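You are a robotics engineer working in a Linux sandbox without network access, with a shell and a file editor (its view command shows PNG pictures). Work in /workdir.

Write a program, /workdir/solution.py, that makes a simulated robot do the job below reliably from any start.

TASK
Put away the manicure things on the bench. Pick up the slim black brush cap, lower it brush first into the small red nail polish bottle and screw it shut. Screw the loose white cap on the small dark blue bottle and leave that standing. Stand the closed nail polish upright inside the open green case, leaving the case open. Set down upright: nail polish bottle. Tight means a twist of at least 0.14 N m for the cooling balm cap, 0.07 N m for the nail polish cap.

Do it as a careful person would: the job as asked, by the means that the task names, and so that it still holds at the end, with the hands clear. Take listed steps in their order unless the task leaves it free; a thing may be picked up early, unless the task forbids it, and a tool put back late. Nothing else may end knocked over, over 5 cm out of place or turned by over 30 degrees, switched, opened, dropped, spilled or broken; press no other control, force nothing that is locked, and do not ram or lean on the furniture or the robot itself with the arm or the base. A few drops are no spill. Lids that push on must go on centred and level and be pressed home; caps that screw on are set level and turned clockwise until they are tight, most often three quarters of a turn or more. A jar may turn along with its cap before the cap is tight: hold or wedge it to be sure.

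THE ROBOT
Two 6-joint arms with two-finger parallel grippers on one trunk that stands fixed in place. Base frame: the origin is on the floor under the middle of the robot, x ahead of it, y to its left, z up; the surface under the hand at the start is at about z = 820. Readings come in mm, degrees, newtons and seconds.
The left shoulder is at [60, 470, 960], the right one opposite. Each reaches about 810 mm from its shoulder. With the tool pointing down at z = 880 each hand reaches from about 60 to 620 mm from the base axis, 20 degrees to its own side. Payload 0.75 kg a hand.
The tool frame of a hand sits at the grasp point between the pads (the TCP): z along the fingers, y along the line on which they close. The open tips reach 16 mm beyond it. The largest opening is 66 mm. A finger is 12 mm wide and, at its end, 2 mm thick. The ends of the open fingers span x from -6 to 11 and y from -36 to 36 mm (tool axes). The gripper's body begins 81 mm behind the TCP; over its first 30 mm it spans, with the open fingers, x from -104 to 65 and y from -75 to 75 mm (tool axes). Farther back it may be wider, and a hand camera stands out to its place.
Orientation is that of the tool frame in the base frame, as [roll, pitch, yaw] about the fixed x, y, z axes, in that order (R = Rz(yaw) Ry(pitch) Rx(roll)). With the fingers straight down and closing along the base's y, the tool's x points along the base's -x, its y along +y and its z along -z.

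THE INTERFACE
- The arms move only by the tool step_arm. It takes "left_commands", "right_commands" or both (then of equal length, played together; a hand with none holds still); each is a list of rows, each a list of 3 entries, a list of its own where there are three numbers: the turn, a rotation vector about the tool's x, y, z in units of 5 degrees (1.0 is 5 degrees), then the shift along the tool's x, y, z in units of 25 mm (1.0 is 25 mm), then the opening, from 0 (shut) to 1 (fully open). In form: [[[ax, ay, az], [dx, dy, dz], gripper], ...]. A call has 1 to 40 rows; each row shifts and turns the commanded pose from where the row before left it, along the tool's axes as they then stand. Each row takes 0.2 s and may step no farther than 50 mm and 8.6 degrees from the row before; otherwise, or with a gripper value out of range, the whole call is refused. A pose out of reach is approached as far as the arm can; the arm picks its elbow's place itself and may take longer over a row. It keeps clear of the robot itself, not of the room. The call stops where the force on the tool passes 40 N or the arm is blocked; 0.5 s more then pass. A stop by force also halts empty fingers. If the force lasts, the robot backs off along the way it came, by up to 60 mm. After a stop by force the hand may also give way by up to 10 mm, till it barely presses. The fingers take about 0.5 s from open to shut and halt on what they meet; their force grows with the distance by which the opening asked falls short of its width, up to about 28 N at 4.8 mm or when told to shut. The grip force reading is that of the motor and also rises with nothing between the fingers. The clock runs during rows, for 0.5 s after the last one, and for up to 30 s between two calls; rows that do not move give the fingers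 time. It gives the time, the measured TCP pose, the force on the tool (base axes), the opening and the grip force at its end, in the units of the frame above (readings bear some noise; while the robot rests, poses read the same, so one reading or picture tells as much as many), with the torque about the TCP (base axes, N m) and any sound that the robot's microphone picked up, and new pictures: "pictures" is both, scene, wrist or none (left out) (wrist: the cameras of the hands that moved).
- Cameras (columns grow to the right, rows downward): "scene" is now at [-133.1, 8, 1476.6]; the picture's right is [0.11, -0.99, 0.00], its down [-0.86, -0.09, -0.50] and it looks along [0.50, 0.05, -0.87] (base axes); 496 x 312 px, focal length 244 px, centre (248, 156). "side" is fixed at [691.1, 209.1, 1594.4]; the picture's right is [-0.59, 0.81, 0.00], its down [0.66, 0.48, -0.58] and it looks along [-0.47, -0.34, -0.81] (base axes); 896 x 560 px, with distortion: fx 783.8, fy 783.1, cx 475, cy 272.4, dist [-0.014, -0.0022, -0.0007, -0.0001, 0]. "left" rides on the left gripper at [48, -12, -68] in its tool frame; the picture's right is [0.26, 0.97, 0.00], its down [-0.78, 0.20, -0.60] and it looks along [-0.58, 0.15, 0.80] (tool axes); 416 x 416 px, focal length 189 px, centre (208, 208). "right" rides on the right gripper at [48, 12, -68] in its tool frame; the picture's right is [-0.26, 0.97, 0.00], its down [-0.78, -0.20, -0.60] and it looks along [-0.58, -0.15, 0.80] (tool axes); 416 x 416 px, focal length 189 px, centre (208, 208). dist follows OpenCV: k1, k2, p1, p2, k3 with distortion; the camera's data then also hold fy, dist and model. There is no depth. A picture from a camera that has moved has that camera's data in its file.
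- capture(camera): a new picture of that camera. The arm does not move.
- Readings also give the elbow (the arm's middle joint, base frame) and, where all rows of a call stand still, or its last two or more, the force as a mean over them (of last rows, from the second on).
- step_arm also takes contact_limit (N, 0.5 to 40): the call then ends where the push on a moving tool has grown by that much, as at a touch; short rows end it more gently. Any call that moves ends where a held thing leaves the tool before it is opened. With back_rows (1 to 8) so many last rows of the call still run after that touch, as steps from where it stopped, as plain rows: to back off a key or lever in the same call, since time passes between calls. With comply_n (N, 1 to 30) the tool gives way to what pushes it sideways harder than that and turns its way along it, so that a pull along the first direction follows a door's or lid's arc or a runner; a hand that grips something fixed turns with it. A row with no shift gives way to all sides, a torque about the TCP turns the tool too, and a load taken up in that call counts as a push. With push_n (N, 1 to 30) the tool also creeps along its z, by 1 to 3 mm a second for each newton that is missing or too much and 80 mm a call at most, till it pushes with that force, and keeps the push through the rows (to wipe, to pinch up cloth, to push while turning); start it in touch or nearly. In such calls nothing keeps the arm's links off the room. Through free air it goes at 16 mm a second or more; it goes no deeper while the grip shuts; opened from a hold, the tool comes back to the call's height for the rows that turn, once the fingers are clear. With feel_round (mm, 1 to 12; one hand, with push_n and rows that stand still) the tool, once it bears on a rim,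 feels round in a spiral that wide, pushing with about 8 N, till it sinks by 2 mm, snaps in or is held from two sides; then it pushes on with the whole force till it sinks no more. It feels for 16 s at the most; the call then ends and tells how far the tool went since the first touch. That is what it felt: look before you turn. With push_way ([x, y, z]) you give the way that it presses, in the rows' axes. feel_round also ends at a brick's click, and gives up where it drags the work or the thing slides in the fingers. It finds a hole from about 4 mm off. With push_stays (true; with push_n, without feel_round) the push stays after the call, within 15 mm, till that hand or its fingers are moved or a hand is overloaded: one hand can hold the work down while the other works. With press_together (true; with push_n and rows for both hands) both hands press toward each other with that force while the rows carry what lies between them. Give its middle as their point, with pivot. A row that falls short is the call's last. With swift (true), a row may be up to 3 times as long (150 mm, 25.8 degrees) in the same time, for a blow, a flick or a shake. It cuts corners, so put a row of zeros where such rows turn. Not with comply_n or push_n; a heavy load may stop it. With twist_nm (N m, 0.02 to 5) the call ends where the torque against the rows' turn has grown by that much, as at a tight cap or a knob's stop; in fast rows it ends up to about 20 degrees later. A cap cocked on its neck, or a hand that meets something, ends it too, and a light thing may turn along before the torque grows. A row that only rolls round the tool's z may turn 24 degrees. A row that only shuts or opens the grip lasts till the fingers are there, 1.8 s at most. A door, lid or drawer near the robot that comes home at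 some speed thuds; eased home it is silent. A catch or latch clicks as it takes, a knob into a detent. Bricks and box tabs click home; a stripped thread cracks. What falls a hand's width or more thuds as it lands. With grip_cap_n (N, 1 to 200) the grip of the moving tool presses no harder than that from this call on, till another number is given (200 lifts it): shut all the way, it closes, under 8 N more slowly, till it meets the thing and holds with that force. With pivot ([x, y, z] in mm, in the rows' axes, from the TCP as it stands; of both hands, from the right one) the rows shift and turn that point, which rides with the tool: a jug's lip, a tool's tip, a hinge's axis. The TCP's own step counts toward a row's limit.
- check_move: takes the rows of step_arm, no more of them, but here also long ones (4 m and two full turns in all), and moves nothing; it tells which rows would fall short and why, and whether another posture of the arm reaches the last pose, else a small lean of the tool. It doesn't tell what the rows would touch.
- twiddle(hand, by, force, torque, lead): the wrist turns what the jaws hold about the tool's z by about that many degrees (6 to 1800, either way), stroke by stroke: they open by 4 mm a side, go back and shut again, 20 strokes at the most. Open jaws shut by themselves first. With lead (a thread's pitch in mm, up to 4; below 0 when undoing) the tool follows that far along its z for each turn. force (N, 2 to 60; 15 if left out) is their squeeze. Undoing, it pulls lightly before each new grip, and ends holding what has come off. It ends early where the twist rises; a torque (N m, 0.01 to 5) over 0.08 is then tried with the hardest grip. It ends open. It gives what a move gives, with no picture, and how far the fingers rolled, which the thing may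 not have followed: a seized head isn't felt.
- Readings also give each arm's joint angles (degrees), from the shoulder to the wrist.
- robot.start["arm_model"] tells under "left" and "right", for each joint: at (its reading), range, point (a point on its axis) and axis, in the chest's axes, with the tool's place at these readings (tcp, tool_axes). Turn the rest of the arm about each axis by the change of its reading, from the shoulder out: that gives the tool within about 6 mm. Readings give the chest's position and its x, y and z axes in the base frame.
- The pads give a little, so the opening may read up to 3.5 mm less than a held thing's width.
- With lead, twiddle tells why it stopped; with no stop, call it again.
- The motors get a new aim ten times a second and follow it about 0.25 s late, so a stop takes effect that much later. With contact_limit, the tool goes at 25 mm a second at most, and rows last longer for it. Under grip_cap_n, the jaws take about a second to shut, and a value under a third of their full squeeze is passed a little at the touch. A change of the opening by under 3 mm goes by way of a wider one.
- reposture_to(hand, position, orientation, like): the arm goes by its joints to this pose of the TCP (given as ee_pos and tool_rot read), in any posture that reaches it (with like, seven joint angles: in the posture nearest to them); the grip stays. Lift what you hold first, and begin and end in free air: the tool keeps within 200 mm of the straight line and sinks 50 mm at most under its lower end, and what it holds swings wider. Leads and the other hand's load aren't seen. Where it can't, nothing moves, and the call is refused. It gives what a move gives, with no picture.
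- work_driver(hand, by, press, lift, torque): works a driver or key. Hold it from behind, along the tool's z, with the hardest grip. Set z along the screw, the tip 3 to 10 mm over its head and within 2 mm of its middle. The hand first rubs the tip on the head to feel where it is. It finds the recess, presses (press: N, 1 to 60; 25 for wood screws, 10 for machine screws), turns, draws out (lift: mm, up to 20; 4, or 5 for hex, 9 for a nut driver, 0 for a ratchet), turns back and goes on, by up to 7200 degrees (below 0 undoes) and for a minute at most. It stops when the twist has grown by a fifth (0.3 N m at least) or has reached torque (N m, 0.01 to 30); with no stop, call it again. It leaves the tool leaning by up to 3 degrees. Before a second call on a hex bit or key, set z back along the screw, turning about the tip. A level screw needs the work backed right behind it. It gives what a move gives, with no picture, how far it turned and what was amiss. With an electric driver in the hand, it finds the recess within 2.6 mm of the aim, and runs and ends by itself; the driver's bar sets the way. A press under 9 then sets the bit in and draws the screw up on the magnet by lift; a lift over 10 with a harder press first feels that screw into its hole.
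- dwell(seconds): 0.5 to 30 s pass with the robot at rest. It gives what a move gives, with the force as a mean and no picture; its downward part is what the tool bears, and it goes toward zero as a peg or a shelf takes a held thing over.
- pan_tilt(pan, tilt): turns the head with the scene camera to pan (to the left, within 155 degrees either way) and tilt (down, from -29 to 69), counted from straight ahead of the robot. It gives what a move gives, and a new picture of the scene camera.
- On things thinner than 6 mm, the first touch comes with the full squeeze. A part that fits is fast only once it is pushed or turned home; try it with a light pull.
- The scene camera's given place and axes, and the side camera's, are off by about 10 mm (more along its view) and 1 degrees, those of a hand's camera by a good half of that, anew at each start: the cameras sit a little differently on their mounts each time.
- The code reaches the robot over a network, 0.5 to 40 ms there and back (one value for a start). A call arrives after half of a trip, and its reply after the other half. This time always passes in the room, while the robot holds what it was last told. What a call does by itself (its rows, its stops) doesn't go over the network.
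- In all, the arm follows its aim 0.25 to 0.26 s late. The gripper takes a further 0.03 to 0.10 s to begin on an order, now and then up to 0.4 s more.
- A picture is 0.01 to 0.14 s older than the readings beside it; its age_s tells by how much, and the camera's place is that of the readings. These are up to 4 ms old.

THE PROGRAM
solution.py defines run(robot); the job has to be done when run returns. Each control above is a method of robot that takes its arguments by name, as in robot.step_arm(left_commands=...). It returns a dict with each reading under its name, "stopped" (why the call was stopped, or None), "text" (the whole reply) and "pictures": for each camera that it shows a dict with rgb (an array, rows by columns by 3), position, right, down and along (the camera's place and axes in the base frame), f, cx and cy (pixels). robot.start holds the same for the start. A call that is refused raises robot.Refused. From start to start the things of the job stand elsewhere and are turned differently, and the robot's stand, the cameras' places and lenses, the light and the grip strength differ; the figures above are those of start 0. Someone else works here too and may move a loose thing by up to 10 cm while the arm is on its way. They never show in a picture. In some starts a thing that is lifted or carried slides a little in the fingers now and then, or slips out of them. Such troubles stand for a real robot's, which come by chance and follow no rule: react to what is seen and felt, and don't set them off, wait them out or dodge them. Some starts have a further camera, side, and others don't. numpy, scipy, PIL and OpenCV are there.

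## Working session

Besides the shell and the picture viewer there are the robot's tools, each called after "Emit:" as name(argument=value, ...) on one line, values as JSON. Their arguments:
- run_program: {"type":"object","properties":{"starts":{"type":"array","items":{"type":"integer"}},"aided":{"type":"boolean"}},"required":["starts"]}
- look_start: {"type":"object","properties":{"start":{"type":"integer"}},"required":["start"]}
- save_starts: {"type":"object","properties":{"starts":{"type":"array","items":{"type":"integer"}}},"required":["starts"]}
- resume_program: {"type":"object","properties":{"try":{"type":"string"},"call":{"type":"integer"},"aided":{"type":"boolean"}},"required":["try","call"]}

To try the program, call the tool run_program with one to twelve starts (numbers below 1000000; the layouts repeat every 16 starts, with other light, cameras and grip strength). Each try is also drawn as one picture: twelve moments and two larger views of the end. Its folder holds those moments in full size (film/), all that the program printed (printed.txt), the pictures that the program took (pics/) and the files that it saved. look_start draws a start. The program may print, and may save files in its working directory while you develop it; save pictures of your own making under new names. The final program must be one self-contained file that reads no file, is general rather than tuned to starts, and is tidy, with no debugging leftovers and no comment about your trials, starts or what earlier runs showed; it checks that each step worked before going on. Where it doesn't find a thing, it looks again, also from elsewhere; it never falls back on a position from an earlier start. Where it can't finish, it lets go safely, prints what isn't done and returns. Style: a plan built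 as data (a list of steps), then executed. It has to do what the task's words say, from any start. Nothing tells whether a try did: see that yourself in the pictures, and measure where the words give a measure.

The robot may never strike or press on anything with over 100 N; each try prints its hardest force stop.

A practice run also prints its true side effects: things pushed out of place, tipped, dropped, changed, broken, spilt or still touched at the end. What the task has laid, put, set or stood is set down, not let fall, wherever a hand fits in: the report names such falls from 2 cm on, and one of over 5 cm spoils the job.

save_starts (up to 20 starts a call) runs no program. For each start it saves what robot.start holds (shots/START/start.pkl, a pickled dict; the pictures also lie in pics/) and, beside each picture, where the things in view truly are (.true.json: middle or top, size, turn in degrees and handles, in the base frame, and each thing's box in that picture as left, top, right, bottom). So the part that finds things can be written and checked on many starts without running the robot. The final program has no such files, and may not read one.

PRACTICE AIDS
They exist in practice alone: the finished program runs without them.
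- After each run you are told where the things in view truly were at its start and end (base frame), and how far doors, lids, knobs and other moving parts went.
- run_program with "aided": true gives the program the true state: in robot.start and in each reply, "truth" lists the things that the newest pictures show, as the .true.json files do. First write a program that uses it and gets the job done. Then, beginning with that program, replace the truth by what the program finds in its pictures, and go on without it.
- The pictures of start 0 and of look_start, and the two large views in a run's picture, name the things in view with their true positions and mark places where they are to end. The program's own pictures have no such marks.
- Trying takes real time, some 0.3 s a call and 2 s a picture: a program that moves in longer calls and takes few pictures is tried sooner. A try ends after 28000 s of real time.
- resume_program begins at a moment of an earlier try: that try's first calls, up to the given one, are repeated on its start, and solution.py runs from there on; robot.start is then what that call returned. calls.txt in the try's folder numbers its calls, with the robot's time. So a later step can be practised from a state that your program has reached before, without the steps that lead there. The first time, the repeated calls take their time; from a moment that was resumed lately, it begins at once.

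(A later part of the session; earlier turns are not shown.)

View /workdir/v/a.png

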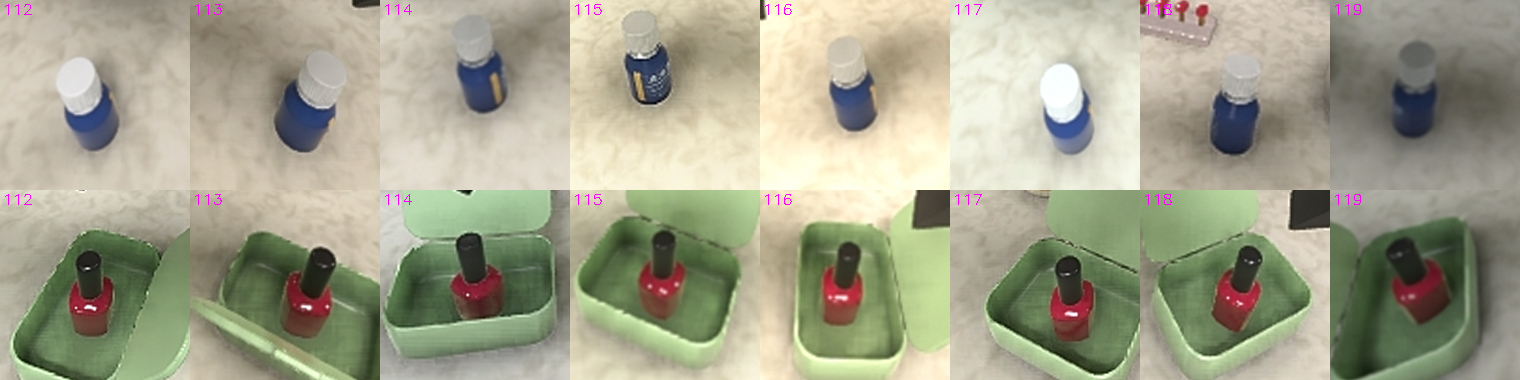

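Emit:
run_program(starts=[120,121,122,123,124,125,126,127])

```text
start 120: the program ran to its end; ended at 404 s after 294 calls; force stops 0; side effects: none; picture: runs/052_start120/film.png
truly, at the start (base frame, mm): nail polish bottle middle [448.0, -132.0, 837.0], turned -64.0 degrees; cooling balm bottle middle [385.0, -86.0, 854.0], turned -59.0 degrees; travel soap case top [372.0, 301.0, 823.0], turned -117.0 degrees; travel soap case lid middle [418.0, 278.0, 887.0], turned to 120.0 degrees (shut 0.0, open 140.0); cooling balm cap middle [340.0, 0.0, 829.0], turned -90.0 degrees; hand soap pump middle [554.0, 250.0, 975.0], slid to -0.0 (shut 0.0, open 12.0); travel soap case middle [372.0, 301.0, 838.0], turned -117.0 degrees; nail polish cap middle [400.0, -200.0, 850.0], turned -90.0 degrees; hand soap bottle middle [565.0, 250.0, 886.0], turned -90.0 degrees; mouthwash cap middle [555.0, 370.0, 982.0], turned -90.0 degrees; mouthwash bottle middle [555.0, 370.0, 904.0], turned -90.0 degrees; gel nail tip middle [640.0, 136.0, 849.0], turned -90.0 degrees; gel nail tip middle [640.0, 117.0, 849.0], turned -90.0 degrees; nail tip stand middle [640.0, 155.0, 833.0], turned -90.0 degrees; lipstick cap middle [540.0, -270.0, 871.0], turned -90.0 degrees; wax pot middle [590.0, -72.0, 864.0], turned -110.0 degrees
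truly, at the end (base frame, mm): nail polish bottle middle [371.0, 301.0, 841.0], turned -59.0 degrees; cooling balm bottle middle [388.0, -86.0, 854.0], turned 62.0 degrees; travel soap case top [372.0, 301.0, 823.0], turned -117.0 degrees; nail polish cap middle [371.0, 301.0, 862.0], turned -26.0 degrees; travel soap case lid middle [418.0, 277.0, 887.0], turned to 120.1 degrees (shut 0.0, open 140.0); travel soap case middle [372.0, 301.0, 838.0], turned -117.0 degrees; mouthwash cap middle [555.0, 370.0, 982.0], turned -90.0 degrees; mouthwash bottle middle [555.0, 370.0, 904.0], turned -90.0 degrees; hand soap pump middle [554.0, 250.0, 975.0], slid to -0.0 (shut 0.0, open 12.0); towel tongs middle [522.0, -455.0, 828.0], turned -90.0 degrees; lipstick cap middle [540.0, -270.0, 871.0], turned -90.0 degrees; lipstick middle [540.0, -270.0, 853.0], turned -90.0 degrees; cooling balm cap middle [388.0, -86.0, 882.0], turned 32.0 degrees; sprung arm of the tongs middle [549.0, -470.0, 828.0], turned to 12.0 degrees (shut 0.0, open 12.0); hand soap bottle middle [565.0, 250.0, 886.0], turned -90.0 degrees; toothbrush middle [525.0, 534.0, 827.0], turned -86.0 degrees
truly, parts that move: travel soap case lid turns from 0 (shut) to 140 (open) degrees: 120 at the start, 120 to 120.1 on the way, 120.1 at the end; hand soap pump slides from 0 (shut) to 12 (open) mm: -0 at the start, -0 to -0 on the way, -0 at the end; sprung arm of the tongs turns from 0 (shut) to 12 (open) degrees: 12 at the start, 12 to 12 on the way, 12 at the end; toothbrush key slides from 0 (shut) to 3 (open) mm: -0 at the start, -0 to -0 on the way, -0 at the end; wax warmer dial turns from 0 (shut) to 180 (open) degrees: 0 at the start, 0 to 0 on the way, 0 at the end; right bench drawer slides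 from 0 (shut) to 400 (open) mm: 0 at the start, 0 to 0 on the way, 0 at the end; middle bench drawer slides from 0 (shut) to 400 (open) mm: 0 at the start, 0 to 0 on the way, 0 at the end
The job is done.

start 121: the program ran to its end; ended at 433 s after 336 calls; force stops 0; side effects: none; picture: runs/052_start121/film.png
truly, at the start (base frame, mm): nail polish bottle middle [354.0, -38.0, 837.0], turned -63.0 degrees; cooling balm bottle middle [521.0, 130.0, 854.0], turned 171.0 degrees; travel soap case top [368.0, 236.0, 823.0], turned 113.0 degrees; nail polish cap middle [400.0, -150.0, 850.0], turned -90.0 degrees; travel soap case lid middle [320.0, 215.0, 887.0], turned to 120.0 degrees (shut 0.0, open 140.0); cooling balm cap middle [340.0, 50.0, 829.0], turned -90.0 degrees; lipstick cap middle [540.0, -220.0, 871.0], turned -90.0 degrees; travel soap case middle [368.0, 236.0, 838.0], turned 113.0 degrees; lipstick middle [540.0, -220.0, 853.0], turned -90.0 degrees; makeup sponge middle [555.0, -150.0, 834.0]; hand soap pump middle [554.0, 300.0, 975.0], slid to -0.0 (shut 0.0, open 12.0); wax pot middle [590.0, -22.0, 864.0], turned -110.0 degrees; hand soap bottle middle [565.0, 300.0, 886.0], turned -90.0 degrees; mouthwash cap middle [555.0, 420.0, 982.0], turned -90.0 degrees; face cream lid middle [680.0, -170.0, 866.0], turned -90.0 degrees; towel tongs middle [522.0, -405.0, 828.0], turned -90.0 degrees
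truly, at the end (base frame, mm): nail polish bottle middle [373.0, 237.0, 841.0], turned -30.0 degrees; cooling balm bottle middle [521.0, 131.0, 854.0], turned -33.0 degrees; travel soap case top [368.0, 235.0, 823.0], turned 113.0 degrees; travel soap case lid middle [321.0, 215.0, 887.0], turned to 120.1 degrees (shut 0.0, open 140.0); nail polish cap middle [373.0, 237.0, 862.0], turned -58.0 degrees; travel soap case middle [368.0, 235.0, 838.0], turned 113.0 degrees; mouthwash cap middle [555.0, 420.0, 982.0], turned -90.0 degrees; hand soap pump middle [554.0, 300.0, 975.0], slid to -0.0 (shut 0.0, open 12.0); towel tongs middle [522.0, -405.0, 828.0], turned -90.0 degrees; mouthwash bottle middle [555.0, 420.0, 904.0], turned -90.0 degrees; hand soap bottle middle [565.0, 300.0, 886.0], turned -90.0 degrees; sprung arm of the tongs middle [549.0, -420.0, 828.0], turned to 12.0 degrees (shut 0.0, open 12.0); lipstick cap middle [540.0, -220.0, 871.0], turned -90.0 degrees; lipstick middle [540.0, -220.0, 853.0], turned -90.0 degrees; cooling balm cap middle [521.0, 131.0, 882.0], turned 6.0 degrees; toothbrush middle [525.0, 584.0, 827.0], turned -86.0 degrees
truly, parts that move: travel soap case lid turns from 0 (shut) to 140 (open) degrees: 120 at the start, 120 to 120.1 on the way, 120.1 at the end; hand soap pump slides from 0 (shut) to 12 (open) mm: -0 at the start, -0 to -0 on the way, -0 at the end; sprung arm of the tongs turns from 0 (shut) to 12 (open) degrees: 12 at the start, 12 to 12 on the way, 12 at the end; toothbrush key slides from 0 (shut) to 3 (open) mm: -0 at the start, -0 to -0 on the way, -0 at the end; wax warmer dial turns from 0 (shut) to 180 (open) degrees: 0 at the start, 0 to 0 on the way, 0 at the end; middle bench drawer slides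 from 0 (shut) to 400 (open) mm: 0 at the start, 0 to 0 on the way, 0 at the end; right bench drawer slides from 0 (shut) to 400 (open) mm: 0 at the start, 0 to 0 on the way, 0 at the end
The job is done.

start 122: the program ran to its end; ended at 697 s after 508 calls; force stops 0; side effects: none; picture: runs/052_start122/film.png
truly, at the start (base frame, mm): nail polish bottle middle [456.0, -208.0, 837.0], turned -121.0 degrees; cooling balm bottle middle [338.0, 62.0, 854.0], turned -95.0 degrees; travel soap case top [321.0, 280.0, 823.0], turned -39.0 degrees; nail polish cap middle [400.0, -200.0, 850.0], turned -90.0 degrees; cooling balm cap middle [340.0, 0.0, 829.0], turned -90.0 degrees; travel soap case lid middle [354.0, 320.0, 887.0], turned to 120.0 degrees (shut 0.0, open 140.0); travel soap case middle [321.0, 280.0, 838.0], turned -39.0 degrees; hand soap pump middle [554.0, 250.0, 975.0], slid to -0.0 (shut 0.0, open 12.0); makeup sponge middle [555.0, -200.0, 834.0]; lipstick cap middle [540.0, -270.0, 871.0], turned -90.0 degrees; wax pot middle [590.0, -72.0, 864.0], turned -110.0 degrees; mouthwash cap middle [555.0, 370.0, 982.0], turned -90.0 degrees; hand soap bottle middle [565.0, 250.0, 886.0], turned -90.0 degrees; lipstick middle [540.0, -270.0, 853.0], turned -90.0 degrees; mouthwash bottle middle [555.0, 370.0, 904.0], turned -90.0 degrees; toothbrush key middle [653.0, 285.0, 920.0], slid to -0.0 (shut 0.0, open 3.0)
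truly, at the end (base frame, mm): nail polish bottle middle [321.0, 277.0, 841.0], turned -109.0 degrees; cooling balm bottle middle [341.0, 57.0, 854.0], turned 38.0 degrees; travel soap case top [321.0, 280.0, 823.0], turned -39.0 degrees; travel soap case lid middle [354.0, 320.0, 887.0], turned to 120.1 degrees (shut 0.0, open 140.0); nail polish cap middle [321.0, 277.0, 862.0], turned -32.0 degrees; travel soap case middle [321.0, 280.0, 838.0], turned -39.0 degrees; mouthwash cap middle [555.0, 370.0, 982.0], turned -90.0 degrees; mouthwash bottle middle [555.0, 370.0, 904.0], turned -90.0 degrees; hand soap pump middle [554.0, 250.0, 975.0], slid to -0.0 (shut 0.0, open 12.0); towel tongs middle [522.0, -455.0, 828.0], turned -90.0 degrees; lipstick cap middle [540.0, -270.0, 871.0], turned -90.0 degrees; lipstick middle [540.0, -270.0, 853.0], turned -90.0 degrees; sprung arm of the tongs middle [549.0, -470.0, 828.0], turned to 12.0 degrees (shut 0.0, open 12.0); hand soap bottle middle [565.0, 250.0, 886.0], turned -90.0 degrees; toothbrush middle [525.0, 534.0, 827.0], turned -86.0 degrees; cooling balm cap middle [341.0, 57.0, 882.0], turned 98.0 degrees
truly, parts that move: travel soap case lid turns from 0 (shut) to 140 (open) degrees: 120 at the start, 120 to 120.1 on the way, 120.1 at the end; hand soap pump slides from 0 (shut) to 12 (open) mm: -0 at the start, -0 to -0 on the way, -0 at the end; toothbrush key slides from 0 (shut) to 3 (open) mm: -0 at the start, -0 to -0 on the way, -0 at the end; sprung arm of the tongs turns from 0 (shut) to 12 (open) degrees: 12 at the start, 12 to 12 on the way, 12 at the end; right bench drawer slides from 0 (shut) to 400 (open) mm: 0 at the start, 0 to 0 on the way, 0 at the end; middle bench drawer slides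 from 0 (shut) to 400 (open) mm: 0 at the start, 0 to 0 on the way, 0 at the end; wax warmer dial turns from 0 (shut) to 180 (open) degrees: 0 at the start, 0 to 0 on the way, 0 at the end
Could not make room for the nail polish: a move was stopped in row 8 (right hand): the held thing left the tool; the commanded pose is now the measured one.
Could not right what has fallen: the nail polish is not as it was.
Could not right what has fallen: no hand can get at the nail polish.
Could not make room for the nail polish: the hand can't bring the nail polish to its place.
The job is done.

start 123: the program ran to its end; ended at 408 s after 302 calls; force stops 0; side effects: none; picture: runs/052_start123/film.png
truly, at the start (base frame, mm): nail polish bottle middle [451.0, -138.0, 837.0], turned 150.0 degrees; cooling balm bottle middle [520.0, -59.0, 854.0], turned 14.0 degrees; travel soap case top [399.0, 128.0, 823.0], turned -104.0 degrees; travel soap case lid middle [449.0, 115.0, 887.0], turned to 120.0 degrees (shut 0.0, open 140.0); travel soap case middle [399.0, 128.0, 838.0], turned -104.0 degrees; cooling balm cap middle [390.0, -50.0, 829.0], turned -90.0 degrees; hand soap pump middle [604.0, 200.0, 975.0], slid to -0.0 (shut 0.0, open 12.0); nail polish cap middle [450.0, -250.0, 850.0], turned -90.0 degrees; hand soap bottle middle [615.0, 200.0, 886.0], turned -90.0 degrees; mouthwash cap middle [605.0, 320.0, 982.0], turned -90.0 degrees; mouthwash bottle middle [605.0, 320.0, 904.0], turned -90.0 degrees; gel nail tip middle [690.0, 124.0, 849.0], turned -90.0 degrees; gel nail tip middle [690.0, 105.0, 849.0], turned -90.0 degrees; gel nail tip middle [690.0, 143.0, 849.0], turned -90.0 degrees; gel nail tip middle [690.0, 86.0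, 849.0], turned -90.0 degrees; middle bench drawer middle [510.0, 99.0, 669.0], slid to 0.0 (shut 0.0, open 400.0)
truly, at the end (base frame, mm): nail polish bottle middle [399.0, 127.0, 841.0], turned 16.0 degrees; cooling balm bottle middle [521.0, -60.0, 854.0], turned 144.0 degrees; travel soap case top [399.0, 128.0, 823.0], turned -104.0 degrees; nail polish cap middle [399.0, 127.0, 862.0], turned 106.0 degrees; mouthwash cap middle [605.0, 320.0, 982.0], turned -90.0 degrees; travel soap case middle [399.0, 128.0, 838.0], turned -104.0 degrees; lipstick cap middle [590.0, -320.0, 871.0], turned -90.0 degrees; travel soap case lid middle [450.0, 115.0, 887.0], turned to 120.1 degrees (shut 0.0, open 140.0); mouthwash bottle middle [605.0, 320.0, 904.0], turned -90.0 degrees; lipstick middle [590.0, -320.0, 853.0], turned -90.0 degrees; towel tongs middle [572.0, -505.0, 828.0], turned -90.0 degrees; toothbrush middle [575.0, 484.0, 827.0], turned -86.0 degrees; hand soap pump middle [604.0, 200.0, 975.0], slid to -0.0 (shut 0.0, open 12.0); makeup sponge middle [605.0, -250.0, 834.0]; sprung arm of the tongs middle [598.0, -520.0, 828.0], turned to 12.0 degrees (shut 0.0, open 12.0); hand soap bottle middle [615.0, 200.0, 886.0], turned -90.0 degrees
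truly, parts that move: travel soap case lid turns from 0 (shut) to 140 (open) degrees: 120 at the start, 120 to 120.1 on the way, 120.1 at the end; hand soap pump slides from 0 (shut) to 12 (open) mm: -0 at the start, -0 to -0 on the way, -0 at the end; middle bench drawer slides from 0 (shut) to 400 (open) mm: 0 at the start, 0 to 0 on the way, 0 at the end; sprung arm of the tongs turns from 0 (shut) to 12 (open) degrees: 12 at the start, 12 to 12 on the way, 12 at the end; toothbrush key slides from 0 (shut) to 3 (open) mm: -0 at the start, -0 to -0 on the way, -0 at the end; right bench drawer slides from 0 (shut) to 400 (open) mm: 0 at the start, 0 to 0 on the way, 0 at the end; wax warmer dial turns from 0 (shut) to 180 (open) degrees: 0 at the start, 0 to 0 on the way, 0 at the end
The job is done.

start 124: the program ran to its end; ended at 422 s after 309 calls; force stops 0; side effects: none; picture: runs/052_start124/film.png
truly, at the start (base frame, mm): nail polish bottle middle [482.0, -19.0, 837.0], turned -114.0 degrees; cooling balm bottle middle [432.0, 70.0, 854.0], turned -112.0 degrees; travel soap case top [335.0, 241.0, 823.0], turned 16.0 degrees; nail polish cap middle [400.0, -200.0, 850.0], turned -90.0 degrees; cooling balm cap middle [340.0, 0.0, 829.0], turned -90.0 degrees; travel soap case lid middle [321.0, 291.0, 887.0], turned to 120.0 degrees (shut 0.0, open 140.0); travel soap case middle [335.0, 241.0, 838.0], turned 16.0 degrees; lipstick cap middle [540.0, -270.0, 871.0], turned -90.0 degrees; makeup sponge middle [555.0, -200.0, 834.0]; lipstick middle [540.0, -270.0, 853.0], turned -90.0 degrees; hand soap pump middle [554.0, 250.0, 975.0], slid to -0.0 (shut 0.0, open 12.0); wax pot middle [590.0, -72.0, 864.0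], turned -110.0 degrees; hand soap bottle middle [565.0, 250.0, 886.0], turned -90.0 degrees; mouthwash cap middle [555.0, 370.0, 982.0], turned -90.0 degrees; face cream lid middle [680.0, -220.0, 866.0], turned -90.0 degrees; face cream jar middle [680.0, -220.0, 844.0], turned -90.0 degrees
truly, at the end (base frame, mm): nail polish bottle middle [336.0, 238.0, 841.0], turned 12.0 degrees; cooling balm bottle middle [434.0, 69.0, 854.0], turned 83.0 degrees; travel soap case top [335.0, 241.0, 823.0], turned 16.0 degrees; travel soap case lid middle [321.0, 291.0, 887.0], turned to 120.1 degrees (shut 0.0, open 140.0); nail polish cap middle [336.0, 238.0, 862.0], turned 65.0 degrees; travel soap case middle [335.0, 241.0, 838.0], turned 16.0 degrees; mouthwash cap middle [555.0, 370.0, 982.0], turned -90.0 degrees; mouthwash bottle middle [555.0, 370.0, 904.0], turned -90.0 degrees; hand soap pump middle [554.0, 250.0, 975.0], slid to -0.0 (shut 0.0, open 12.0); towel tongs middle [522.0, -455.0, 828.0], turned -90.0 degrees; lipstick cap middle [540.0, -270.0, 871.0], turned -90.0 degrees; lipstick middle [540.0, -270.0, 853.0], turned -90.0 degrees; hand soap bottle middle [565.0, 250.0, 886.0], turned -90.0 degrees; toothbrush middle [525.0, 534.0, 827.0], turned -86.0 degrees; sprung arm of the tongs middle [549.0, -470.0, 828.0], turned to 12.0 degrees (shut 0.0, open 12.0); cooling balm cap middle [434.0, 69.0, 882.0], turned 19.0 degrees
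truly, parts that move: travel soap case lid turns from 0 (shut) to 140 (open) degrees: 120 at the start, 120 to 120.1 on the way, 120.1 at the end; hand soap pump slides from 0 (shut) to 12 (open) mm: -0 at the start, -0 to -0 on the way, -0 at the end; sprung arm of the tongs turns from 0 (shut) to 12 (open) degrees: 12 at the start, 12 to 12 on the way, 12 at the end; toothbrush key slides from 0 (shut) to 3 (open) mm: -0 at the start, -0 to -0 on the way, -0 at the end; middle bench drawer slides from 0 (shut) to 400 (open) mm: 0 at the start, 0 to 0 on the way, 0 at the end; wax warmer dial turns from 0 (shut) to 180 (open) degrees: 0 at the start, 0 to 0 on the way, 0 at the end; right bench drawer slides from 0 (shut) to 400 (open) mm: 0 at the start, 0 to 0 on the way, 0 at the end
The job is done.

start 125: the program ran to its end; ended at 436 s after 335 calls; force stops 0; side effects: none; picture: runs/052_start125/film.png
truly, at the start (base frame, mm): nail polish bottle middle [401.0, -118.0, 837.0], turned -95.0 degrees; cooling balm bottle middle [453.0, -19.0, 854.0], turned 22.0 degrees; travel soap case top [462.0, 285.0, 823.0], turned -84.0 degrees; nail polish cap middle [400.0, -200.0, 850.0], turned -90.0 degrees; lipstick cap middle [540.0, -270.0, 871.0], turned -90.0 degrees; cooling balm cap middle [340.0, 0.0, 829.0], turned -90.0 degrees; lipstick middle [540.0, -270.0, 853.0], turned -90.0 degrees; makeup sponge middle [555.0, -200.0, 834.0]; hand soap pump middle [554.0, 250.0, 975.0], slid to -0.0 (shut 0.0, open 12.0); wax pot middle [590.0, -72.0, 864.0], turned -110.0 degrees; face cream lid middle [680.0, -220.0, 866.0], turned -90.0 degrees; towel tongs middle [522.0, -455.0, 828.0], turned -90.0 degrees; travel soap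 case lid middle [514.0, 290.0, 887.0], turned to 120.0 degrees (shut 0.0, open 140.0); travel soap case middle [462.0, 285.0, 838.0], turned -84.0 degrees; face cream jar middle [680.0, -220.0, 844.0], turned -90.0 degrees; hand soap bottle middle [565.0, 250.0, 886.0], turned -90.0 degrees
truly, at the end (base frame, mm): nail polish bottle middle [461.0, 284.0, 841.0], turned 60.0 degrees; cooling balm bottle middle [454.0, -18.0, 854.0], turned 95.0 degrees; travel soap case top [462.0, 285.0, 823.0], turned -84.0 degrees; nail polish cap middle [461.0, 284.0, 862.0], turned 50.0 degrees; mouthwash cap middle [555.0, 370.0, 982.0], turned -90.0 degrees; travel soap case middle [462.0, 285.0, 838.0], turned -84.0 degrees; travel soap case lid middle [514.0, 290.0, 887.0], turned to 120.1 degrees (shut 0.0, open 140.0); mouthwash bottle middle [555.0, 370.0, 904.0], turned -90.0 degrees; hand soap pump middle [554.0, 250.0, 975.0], slid to -0.0 (shut 0.0, open 12.0); towel tongs middle [522.0, -455.0, 828.0], turned -90.0 degrees; lipstick cap middle [540.0, -270.0, 871.0], turned -90.0 degrees; hand soap bottle middle [565.0, 250.0, 886.0], turned -90.0 degrees; lipstick middle [540.0, -270.0, 853.0], turned -90.0 degrees; sprung arm of the tongs middle [548.0, -470.0, 828.0], turned to 12.0 degrees (shut 0.0, open 12.0); toothbrush middle [525.0, 534.0, 827.0], turned -86.0 degrees; makeup sponge middle [555.0, -200.0, 834.0]
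truly, parts that move: hand soap pump slides from 0 (shut) to 12 (open) mm: -0 at the start, -0 to -0 on the way, -0 at the end; travel soap case lid turns from 0 (shut) to 140 (open) degrees: 120 at the start, 120 to 120.1 on the way, 120.1 at the end; sprung arm of the tongs turns from 0 (shut) to 12 (open) degrees: 12 at the start, 12 to 12 on the way, 12 at the end; toothbrush key slides from 0 (shut) to 3 (open) mm: -0 at the start, -0 to -0 on the way, -0 at the end; wax warmer dial turns from 0 (shut) to 180 (open) degrees: 0 at the start, 0 to 0 on the way, 0 at the end; middle bench drawer slides from 0 (shut) to 400 (open) mm: 0 at the start, 0 to 0 on the way, 0 at the end; right bench drawer slides from 0 (shut) to 400 (open) mm: 0 at the start, 0 to 0 on the way, 0 at the end
The job is done.

start 126: the program ran to its end; ended at 413 s after 303 calls; force stops 0; side effects: none; picture: runs/052_start126/film.png
truly, at the start (base frame, mm): nail polish bottle middle [391.0, -90.0, 837.0], turned -164.0 degrees; cooling balm bottle middle [485.0, 161.0, 854.0], turned -167.0 degrees; travel soap case top [435.0, 19.0, 823.0], turned 24.0 degrees; travel soap case lid middle [414.0, 66.0, 887.0], turned to 120.0 degrees (shut 0.0, open 140.0); hand soap pump middle [554.0, 250.0, 975.0], slid to -0.0 (shut 0.0, open 12.0); nail polish cap middle [400.0, -200.0, 850.0], turned -90.0 degrees; cooling balm cap middle [340.0, 0.0, 829.0], turned -90.0 degrees; travel soap case middle [435.0, 19.0, 838.0], turned 24.0 degrees; mouthwash cap middle [555.0, 370.0, 982.0], turned -90.0 degrees; hand soap bottle middle [565.0, 250.0, 886.0], turned -90.0 degrees; mouthwash bottle middle [555.0, 370.0, 904.0], turned -90.0 degrees; lipstick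 cap middle [540.0, -270.0, 871.0], turned -90.0 degrees; makeup sponge middle [555.0, -200.0, 834.0]; lipstick middle [540.0, -270.0, 853.0], turned -90.0 degrees; wax pot middle [590.0, -72.0, 864.0], turned -110.0 degrees; nail tip stand middle [640.0, 155.0, 833.0], turned -90.0 degrees
truly, at the end (base frame, mm): nail polish bottle middle [438.0, 18.0, 841.0], turned -89.0 degrees; cooling balm bottle middle [477.0, 163.0, 854.0], turned 16.0 degrees; travel soap case top [435.0, 19.0, 823.0], turned 24.0 degrees; mouthwash cap middle [555.0, 370.0, 982.0], turned -90.0 degrees; hand soap pump middle [554.0, 250.0, 975.0], slid to -0.0 (shut 0.0, open 12.0); mouthwash bottle middle [555.0, 370.0, 904.0], turned -90.0 degrees; towel tongs middle [522.0, -455.0, 828.0], turned -90.0 degrees; lipstick cap middle [540.0, -270.0, 871.0], turned -90.0 degrees; cooling balm cap middle [477.0, 163.0, 882.0], turned -116.0 degrees; lipstick middle [540.0, -270.0, 853.0], turned -90.0 degrees; hand soap bottle middle [565.0, 250.0, 886.0], turned -90.0 degrees; sprung arm of the tongs middle [548.0, -470.0, 828.0], turned to 12.0 degrees (shut 0.0, open 12.0); toothbrush middle [525.0, 534.0, 827.0], turned -86.0 degrees; travel soap case lid middle [414.0, 66.0, 887.0], turned to 120.1 degrees (shut 0.0, open 140.0); makeup sponge middle [555.0, -200.0, 834.0]; toothbrush key middle [653.0, 285.0, 920.0], slid to -0.0 (shut 0.0, open 3.0)
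truly, parts that move: travel soap case lid turns from 0 (shut) to 140 (open) degrees: 120 at the start, 120 to 120.1 on the way, 120.1 at the end; hand soap pump slides from 0 (shut) to 12 (open) mm: -0 at the start, -0 to -0 on the way, -0 at the end; sprung arm of the tongs turns from 0 (shut) to 12 (open) degrees: 12 at the start, 12 to 12 on the way, 12 at the end; toothbrush key slides from 0 (shut) to 3 (open) mm: -0 at the start, -0 to -0 on the way, -0 at the end; right bench drawer slides from 0 (shut) to 400 (open) mm: 0 at the start, 0 to 0 on the way, 0 at the end; wax warmer dial turns from 0 (shut) to 180 (open) degrees: 0 at the start, 0 to 0 on the way, 0 at the end; middle bench drawer slides from 0 (shut) to 400 (open) mm: 0 at the start, 0 to 0 on the way, 0 at the end
The job is done.

start 127: the program ran to its end; ended at 356 s after 255 calls; force stops 0; side effects: none; picture: runs/052_start127/film.png
truly, at the start (base frame, mm): nail polish bottle middle [353.0, -252.0, 837.0], turned 101.0 degrees; cooling balm bottle middle [445.0, -87.0, 854.0], turned 49.0 degrees; travel soap case top [268.0, 111.0, 823.0], turned 10.0 degrees; travel soap case lid middle [259.0, 162.0, 887.0], turned to 120.0 degrees (shut 0.0, open 140.0); nail polish cap middle [400.0, -250.0, 850.0], turned -90.0 degrees; travel soap case middle [268.0, 111.0, 838.0], turned 10.0 degrees; cooling balm cap middle [340.0, -50.0, 829.0], turned -90.0 degrees; lipstick cap middle [540.0, -320.0, 871.0], turned -90.0 degrees; lipstick middle [540.0, -320.0, 853.0], turned -90.0 degrees; makeup sponge middle [555.0, -250.0, 834.0]; hand soap pump middle [554.0, 200.0, 975.0], slid to -0.0 (shut 0.0, open 12.0); wax pot middle [590.0, -122.0, 864.0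], turned -110.0 degrees; hand soap bottle middle [565.0, 200.0, 886.0], turned -90.0 degrees; face cream lid middle [680.0, -270.0, 866.0], turned -90.0 degrees; mouthwash cap middle [555.0, 320.0, 982.0], turned -90.0 degrees; towel tongs middle [522.0, -505.0, 828.0], turned -90.0 degrees
truly, at the end (base frame, mm): nail polish bottle middle [268.0, 108.0, 841.0], turned -24.0 degrees; cooling balm bottle middle [446.0, -83.0, 854.0], turned -146.0 degrees; travel soap case top [268.0, 111.0, 823.0], turned 10.0 degrees; travel soap case lid middle [259.0, 162.0, 887.0], turned to 120.1 degrees (shut 0.0, open 140.0); mouthwash cap middle [555.0, 320.0, 982.0], turned -90.0 degrees; lipstick cap middle [540.0, -320.0, 871.0], turned -90.0 degrees; mouthwash bottle middle [555.0, 320.0, 904.0], turned -90.0 degrees; lipstick middle [540.0, -320.0, 853.0], turned -90.0 degrees; nail polish cap middle [268.0, 108.0, 862.0], turned 130.0 degrees; towel tongs middle [522.0, -505.0, 828.0], turned -90.0 degrees; toothbrush middle [525.0, 484.0, 827.0], turned -86.0 degrees; hand soap pump middle [554.0, 200.0, 975.0], slid to -0.0 (shut 0.0, open 12.0); travel soap case middle [268.0, 111.0, 838.0], turned 10.0 degrees; makeup sponge middle [555.0, -250.0, 834.0]; sprung arm of the tongs middle [549.0, -520.0, 828.0], turned to 12.0 degrees (shut 0.0, open 12.0); cooling balm cap middle [446.0, -83.0, 882.0], turned -48.0 degrees
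truly, parts that move: travel soap case lid turns from 0 (shut) to 140 (open) degrees: 120 at the start, 120 to 120.1 on the way, 120.1 at the end; hand soap pump slides from 0 (shut) to 12 (open) mm: -0 at the start, -0 to -0 on the way, -0 at the end; sprung arm of the tongs turns from 0 (shut) to 12 (open) degrees: 12 at the start, 12 to 12 on the way, 12 at the end; toothbrush key slides from 0 (shut) to 3 (open) mm: -0 at the start, -0 to -0 on the way, -0 at the end; right bench drawer slides from 0 (shut) to 400 (open) mm: 0 at the start, 0 to 0 on the way, 0 at the end; middle bench drawer slides from 0 (shut) to 400 (open) mm: 0 at the start, 0 to 0 on the way, 0 at the end; wax warmer dial turns from 0 (shut) to 180 (open) degrees: 0 at the start, 0 to 0 on the way, 0 at the end
The job is done.
```

View /workdir/runs/051_start116/film.png

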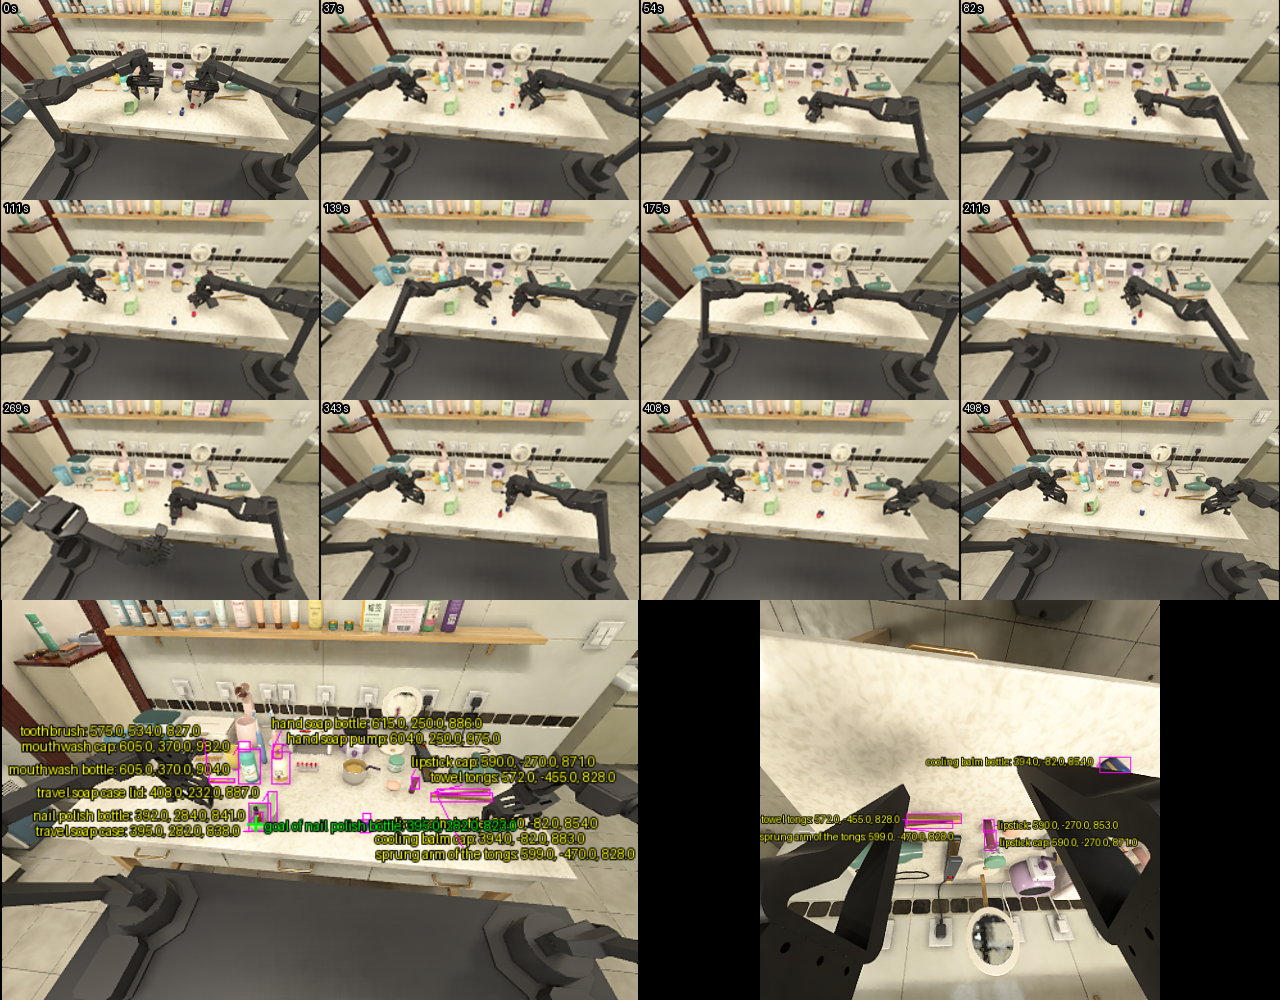

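```bash
cd /workdir; python3 dev/endview.py 052 120:388,-86,371,301 121:521,131,373,237 122:341,57,321,277 123:521,-60,399,127 124:434,69,336,238 125:454,-18,461,284 126:477,163,438,18 127:446,-83,268,108; head -5 runs/052_start122/calls.txt | cut -c1-250; grep -n -iE "stop|left the" runs/052_start122/calls.txt | cut -c1-250 | head; ls runs/052_start122/pics | grep png | tr '\n' ' '
```

```text
1 2.6 s step_arm
2 2.6 s capture
3 2.7 s capture
4 4.7 s step_arm
5 4.7 s capture
000_left.png 000_right.png 000_scene.png 000_side.png 002_left.png 003_right.png 005_left.png 006_right.png 009_left.png 010_right.png 012_left.png 013_right.png 015_left.png 016_right.png 019_left.png 020_right.png 022_left.png 023_right.png 026_left.png 027_right.png 031_right.png 050_left.png 051_right.png 053_left.png 054_right.png 056_left.png 057_right.png 060_left.png 061_right.png 063_left.png 064_right.png 066_left.png 067_right.png 070_left.png 071_right.png 075_right.png 079_left.png 080_right.png 083_left.png 084_right.png 086_left.png 087_right.png 089_left.png 090_right.png 093_left.png 094_right.png 096_left.png 097_right.png 099_left.png 100_right.png 105_right.png 124_right.png 126_right.png 143_right.png 144_left.png 160_left.png 170_left.png 174_right.png 202_left.png 203_right.png 205_left.png 206_right.png 208_left.png 209_right.png 211_left.png 212_right.png 214_left.png 215_right.png 217_left.png 218_right.png 221_left.png 222_right.png 225_left.png 240_left.png 250_left.png 254_right.png 269_right.png 271_right.png 272_left.png 276_right.png 277_left.png 288_right.png 289_left.png 300_right.png 301_left.png 309_right.png 310_left.png 316_right.png 317_left.png 332_right.png 333_left.png 364_right.png 374_right.png 378_left.png 391_left.png 393_left.png 394_right.png 398_left.png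 399_right.png 405_left.png 406_right.png 409_left.png 410_right.png 419_left.png 420_right.png 423_left.png 426_left.png 439_left.png 440_right.png 446_left.png 447_right.png 491_left.png 501_left.png 503_left.png 519_left.png 529_left.png 533_left.png 534_right.png 536_left.png 537_right.png 539_left.png 540_right.png 542_left.png 543_right.png 545_left.png 546_right.png 548_left.png 549_right.png 551_left.png 552_right.png 
```

View /workdir/v/a.png

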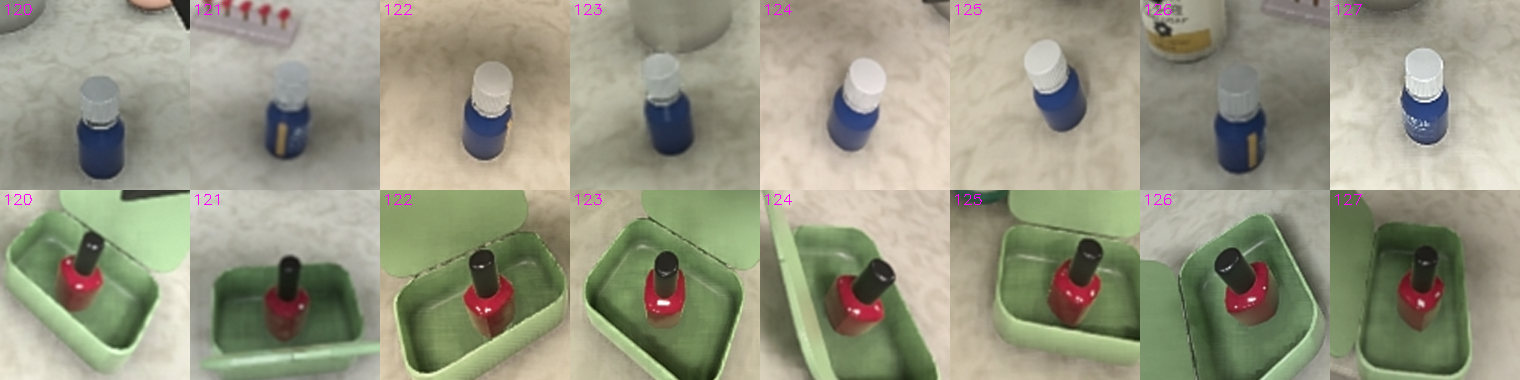

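View /workdir/runs/052_start122/film.png

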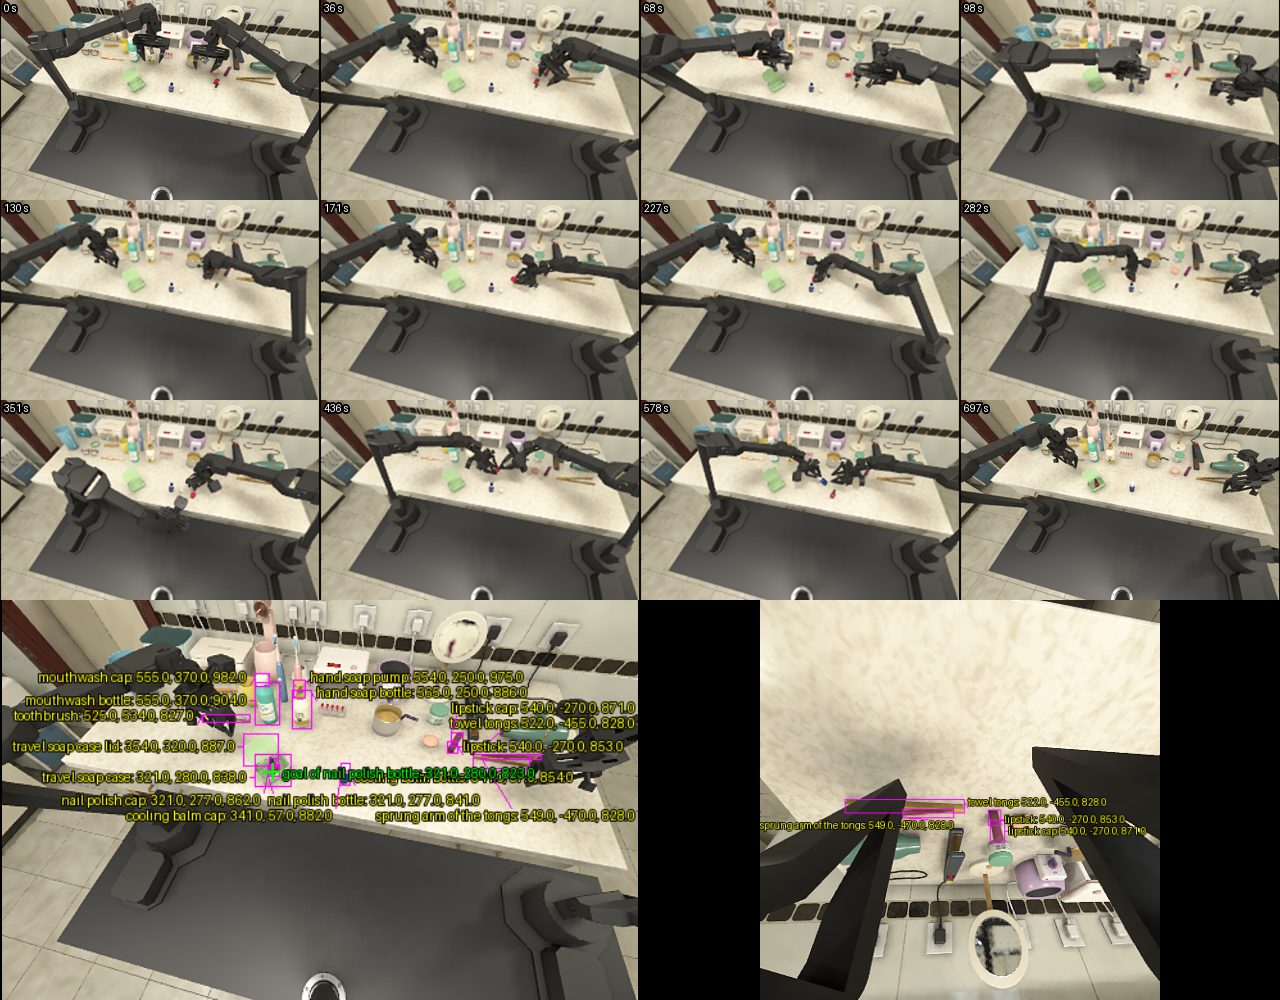

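```bash
cd /workdir; for s in 116 117; do ls runs/051_start$s/pics | grep png | sed 's/.png//' | tr '\n' ' '; echo; done
cat > dev/tile.py <<'E'
import sys,cv2,numpy as np
ims=[]
for a in sys.argv[1:]:
    r,n=a.split('/'); im=cv2.imread(f'/workdir/runs/{r}/pics/{n}.png')[::-1,::-1]
    im=cv2.resize(im,(312,312),interpolation=cv2.INTER_AREA); cv2.putText(im,r.split('start')[1]+' '+n,(2,14),0,.5,(255,0,255),1); ims.append(im)
ims+=[ims[0]*0]*(-len(ims)%5)
cv2.imwrite('/workdir/v/a.png',np.vstack([np.hstack(ims[i:i+5]) for i in range(0,len(ims),5)]))
E
R=052_start122; python3 dev/tile.py $R/031_right $R/054_right $R/075_right $R/084_right $R/105_right $R/124_right $R/126_right $R/144_left $R/170_left $R/225_left
```

```text
000_left 000_right 000_scene 000_side 002_left 003_right 005_left 006_right 009_left 010_right 012_left 013_right 015_left 016_right 019_left 020_right 022_left 023_right 026_left 027_right 031_right 043_right 056_right 059_right 068_right 080_right 083_right 092_right 094_right 095_left 102_right 103_left 114_right 115_left 122_right 123_left 131_right 132_left 154_right 165_right 168_right 177_right 180_right 181_left 195_right 196_left 202_right 203_left 209_right 210_left 218_right 219_left 225_right 226_left 254_right 266_right 268_right 280_right 292_right 295_left 297_left 301_left 302_right 304_left 305_right 307_left 308_right 310_left 311_right 313_left 314_right 316_left 317_right 319_left 320_right 324_left 337_left 346_left 349_left 350_right 353_left 354_right 356_left 357_right 359_left 360_right 362_left 363_right 365_left 366_right 368_left 369_right 
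000_left 000_right 000_scene 000_side 002_left 003_right 005_left 006_right 009_left 010_right 012_left 013_right 015_left 016_right 019_left 020_right 022_left 023_right 026_left 027_right 031_right 045_right 047_right 050_right 051_left 058_right 059_left 073_right 074_left 082_right 083_left 091_right 092_left 112_right 113_left 135_right 146_right 149_right 159_right 172_right 174_right 187_right 189_right 190_left 195_right 196_left 203_right 204_left 212_right 213_left 219_right 220_left 258_right 268_right 272_left 282_left 294_left 297_left 298_right 300_left 301_right 304_left 305_right 307_left 308_right 310_left 311_right 313_left 314_right 316_left 317_right 
```

View /workdir/v/a.png

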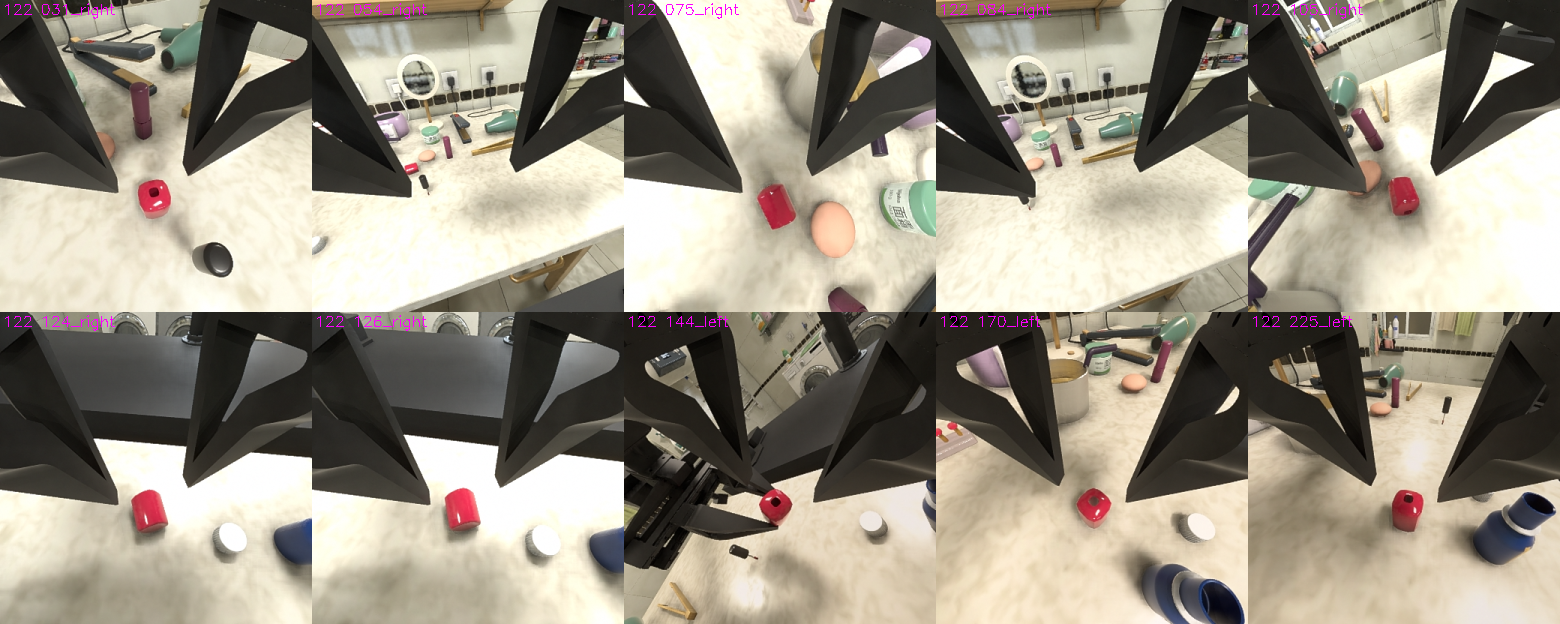

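```bash
cd /workdir; R=051_start116; S=051_start117; python3 dev/tile.py $R/031_right $R/292_right $R/295_left $R/297_left $R/324_left $S/031_right $S/045_right $S/047_right $S/050_right $S/051_left; sed -n '28,52p' runs/051_start117/calls.txt | tr '\n' ';'; echo; sed -n '288,300p' runs/051_start116/calls.txt | tr '\n' ';'
```

```text
28 40.2 s step_arm;29 41.0 s step_arm;30 41.7 s step_arm;31 42.4 s step_arm;32 43.1 s step_arm;33 43.9 s step_arm;34 45.4 s step_arm;35 46.7 s step_arm;36 47.6 s step_arm;37 54.0 s step_arm;38 54.0 s capture;39 55.7 s step_arm;40 55.7 s capture;41 62.0 s step_arm;42 62.0 s capture;43 62.0 s capture;44 63.4 s step_arm;45 64.3 s step_arm;46 65.4 s step_arm;47 66.3 s step_arm;48 67.1 s step_arm;49 67.1 s capture;50 67.1 s capture;51 68.3 s step_arm;52 69.6 s step_arm;
288 436.4 s step_arm;289 438.2 s step_arm;290 438.9 s step_arm;291 439.6 s step_arm;292 440.3 s step_arm;293 441.8 s step_arm;294 443.4 s step_arm;295 444.5 s step_arm;296 446.0 s step_arm;297 455.0 s step_arm;298 456.9 s step_arm;299 456.9 s capture;300 459.1 s step_arm;
```

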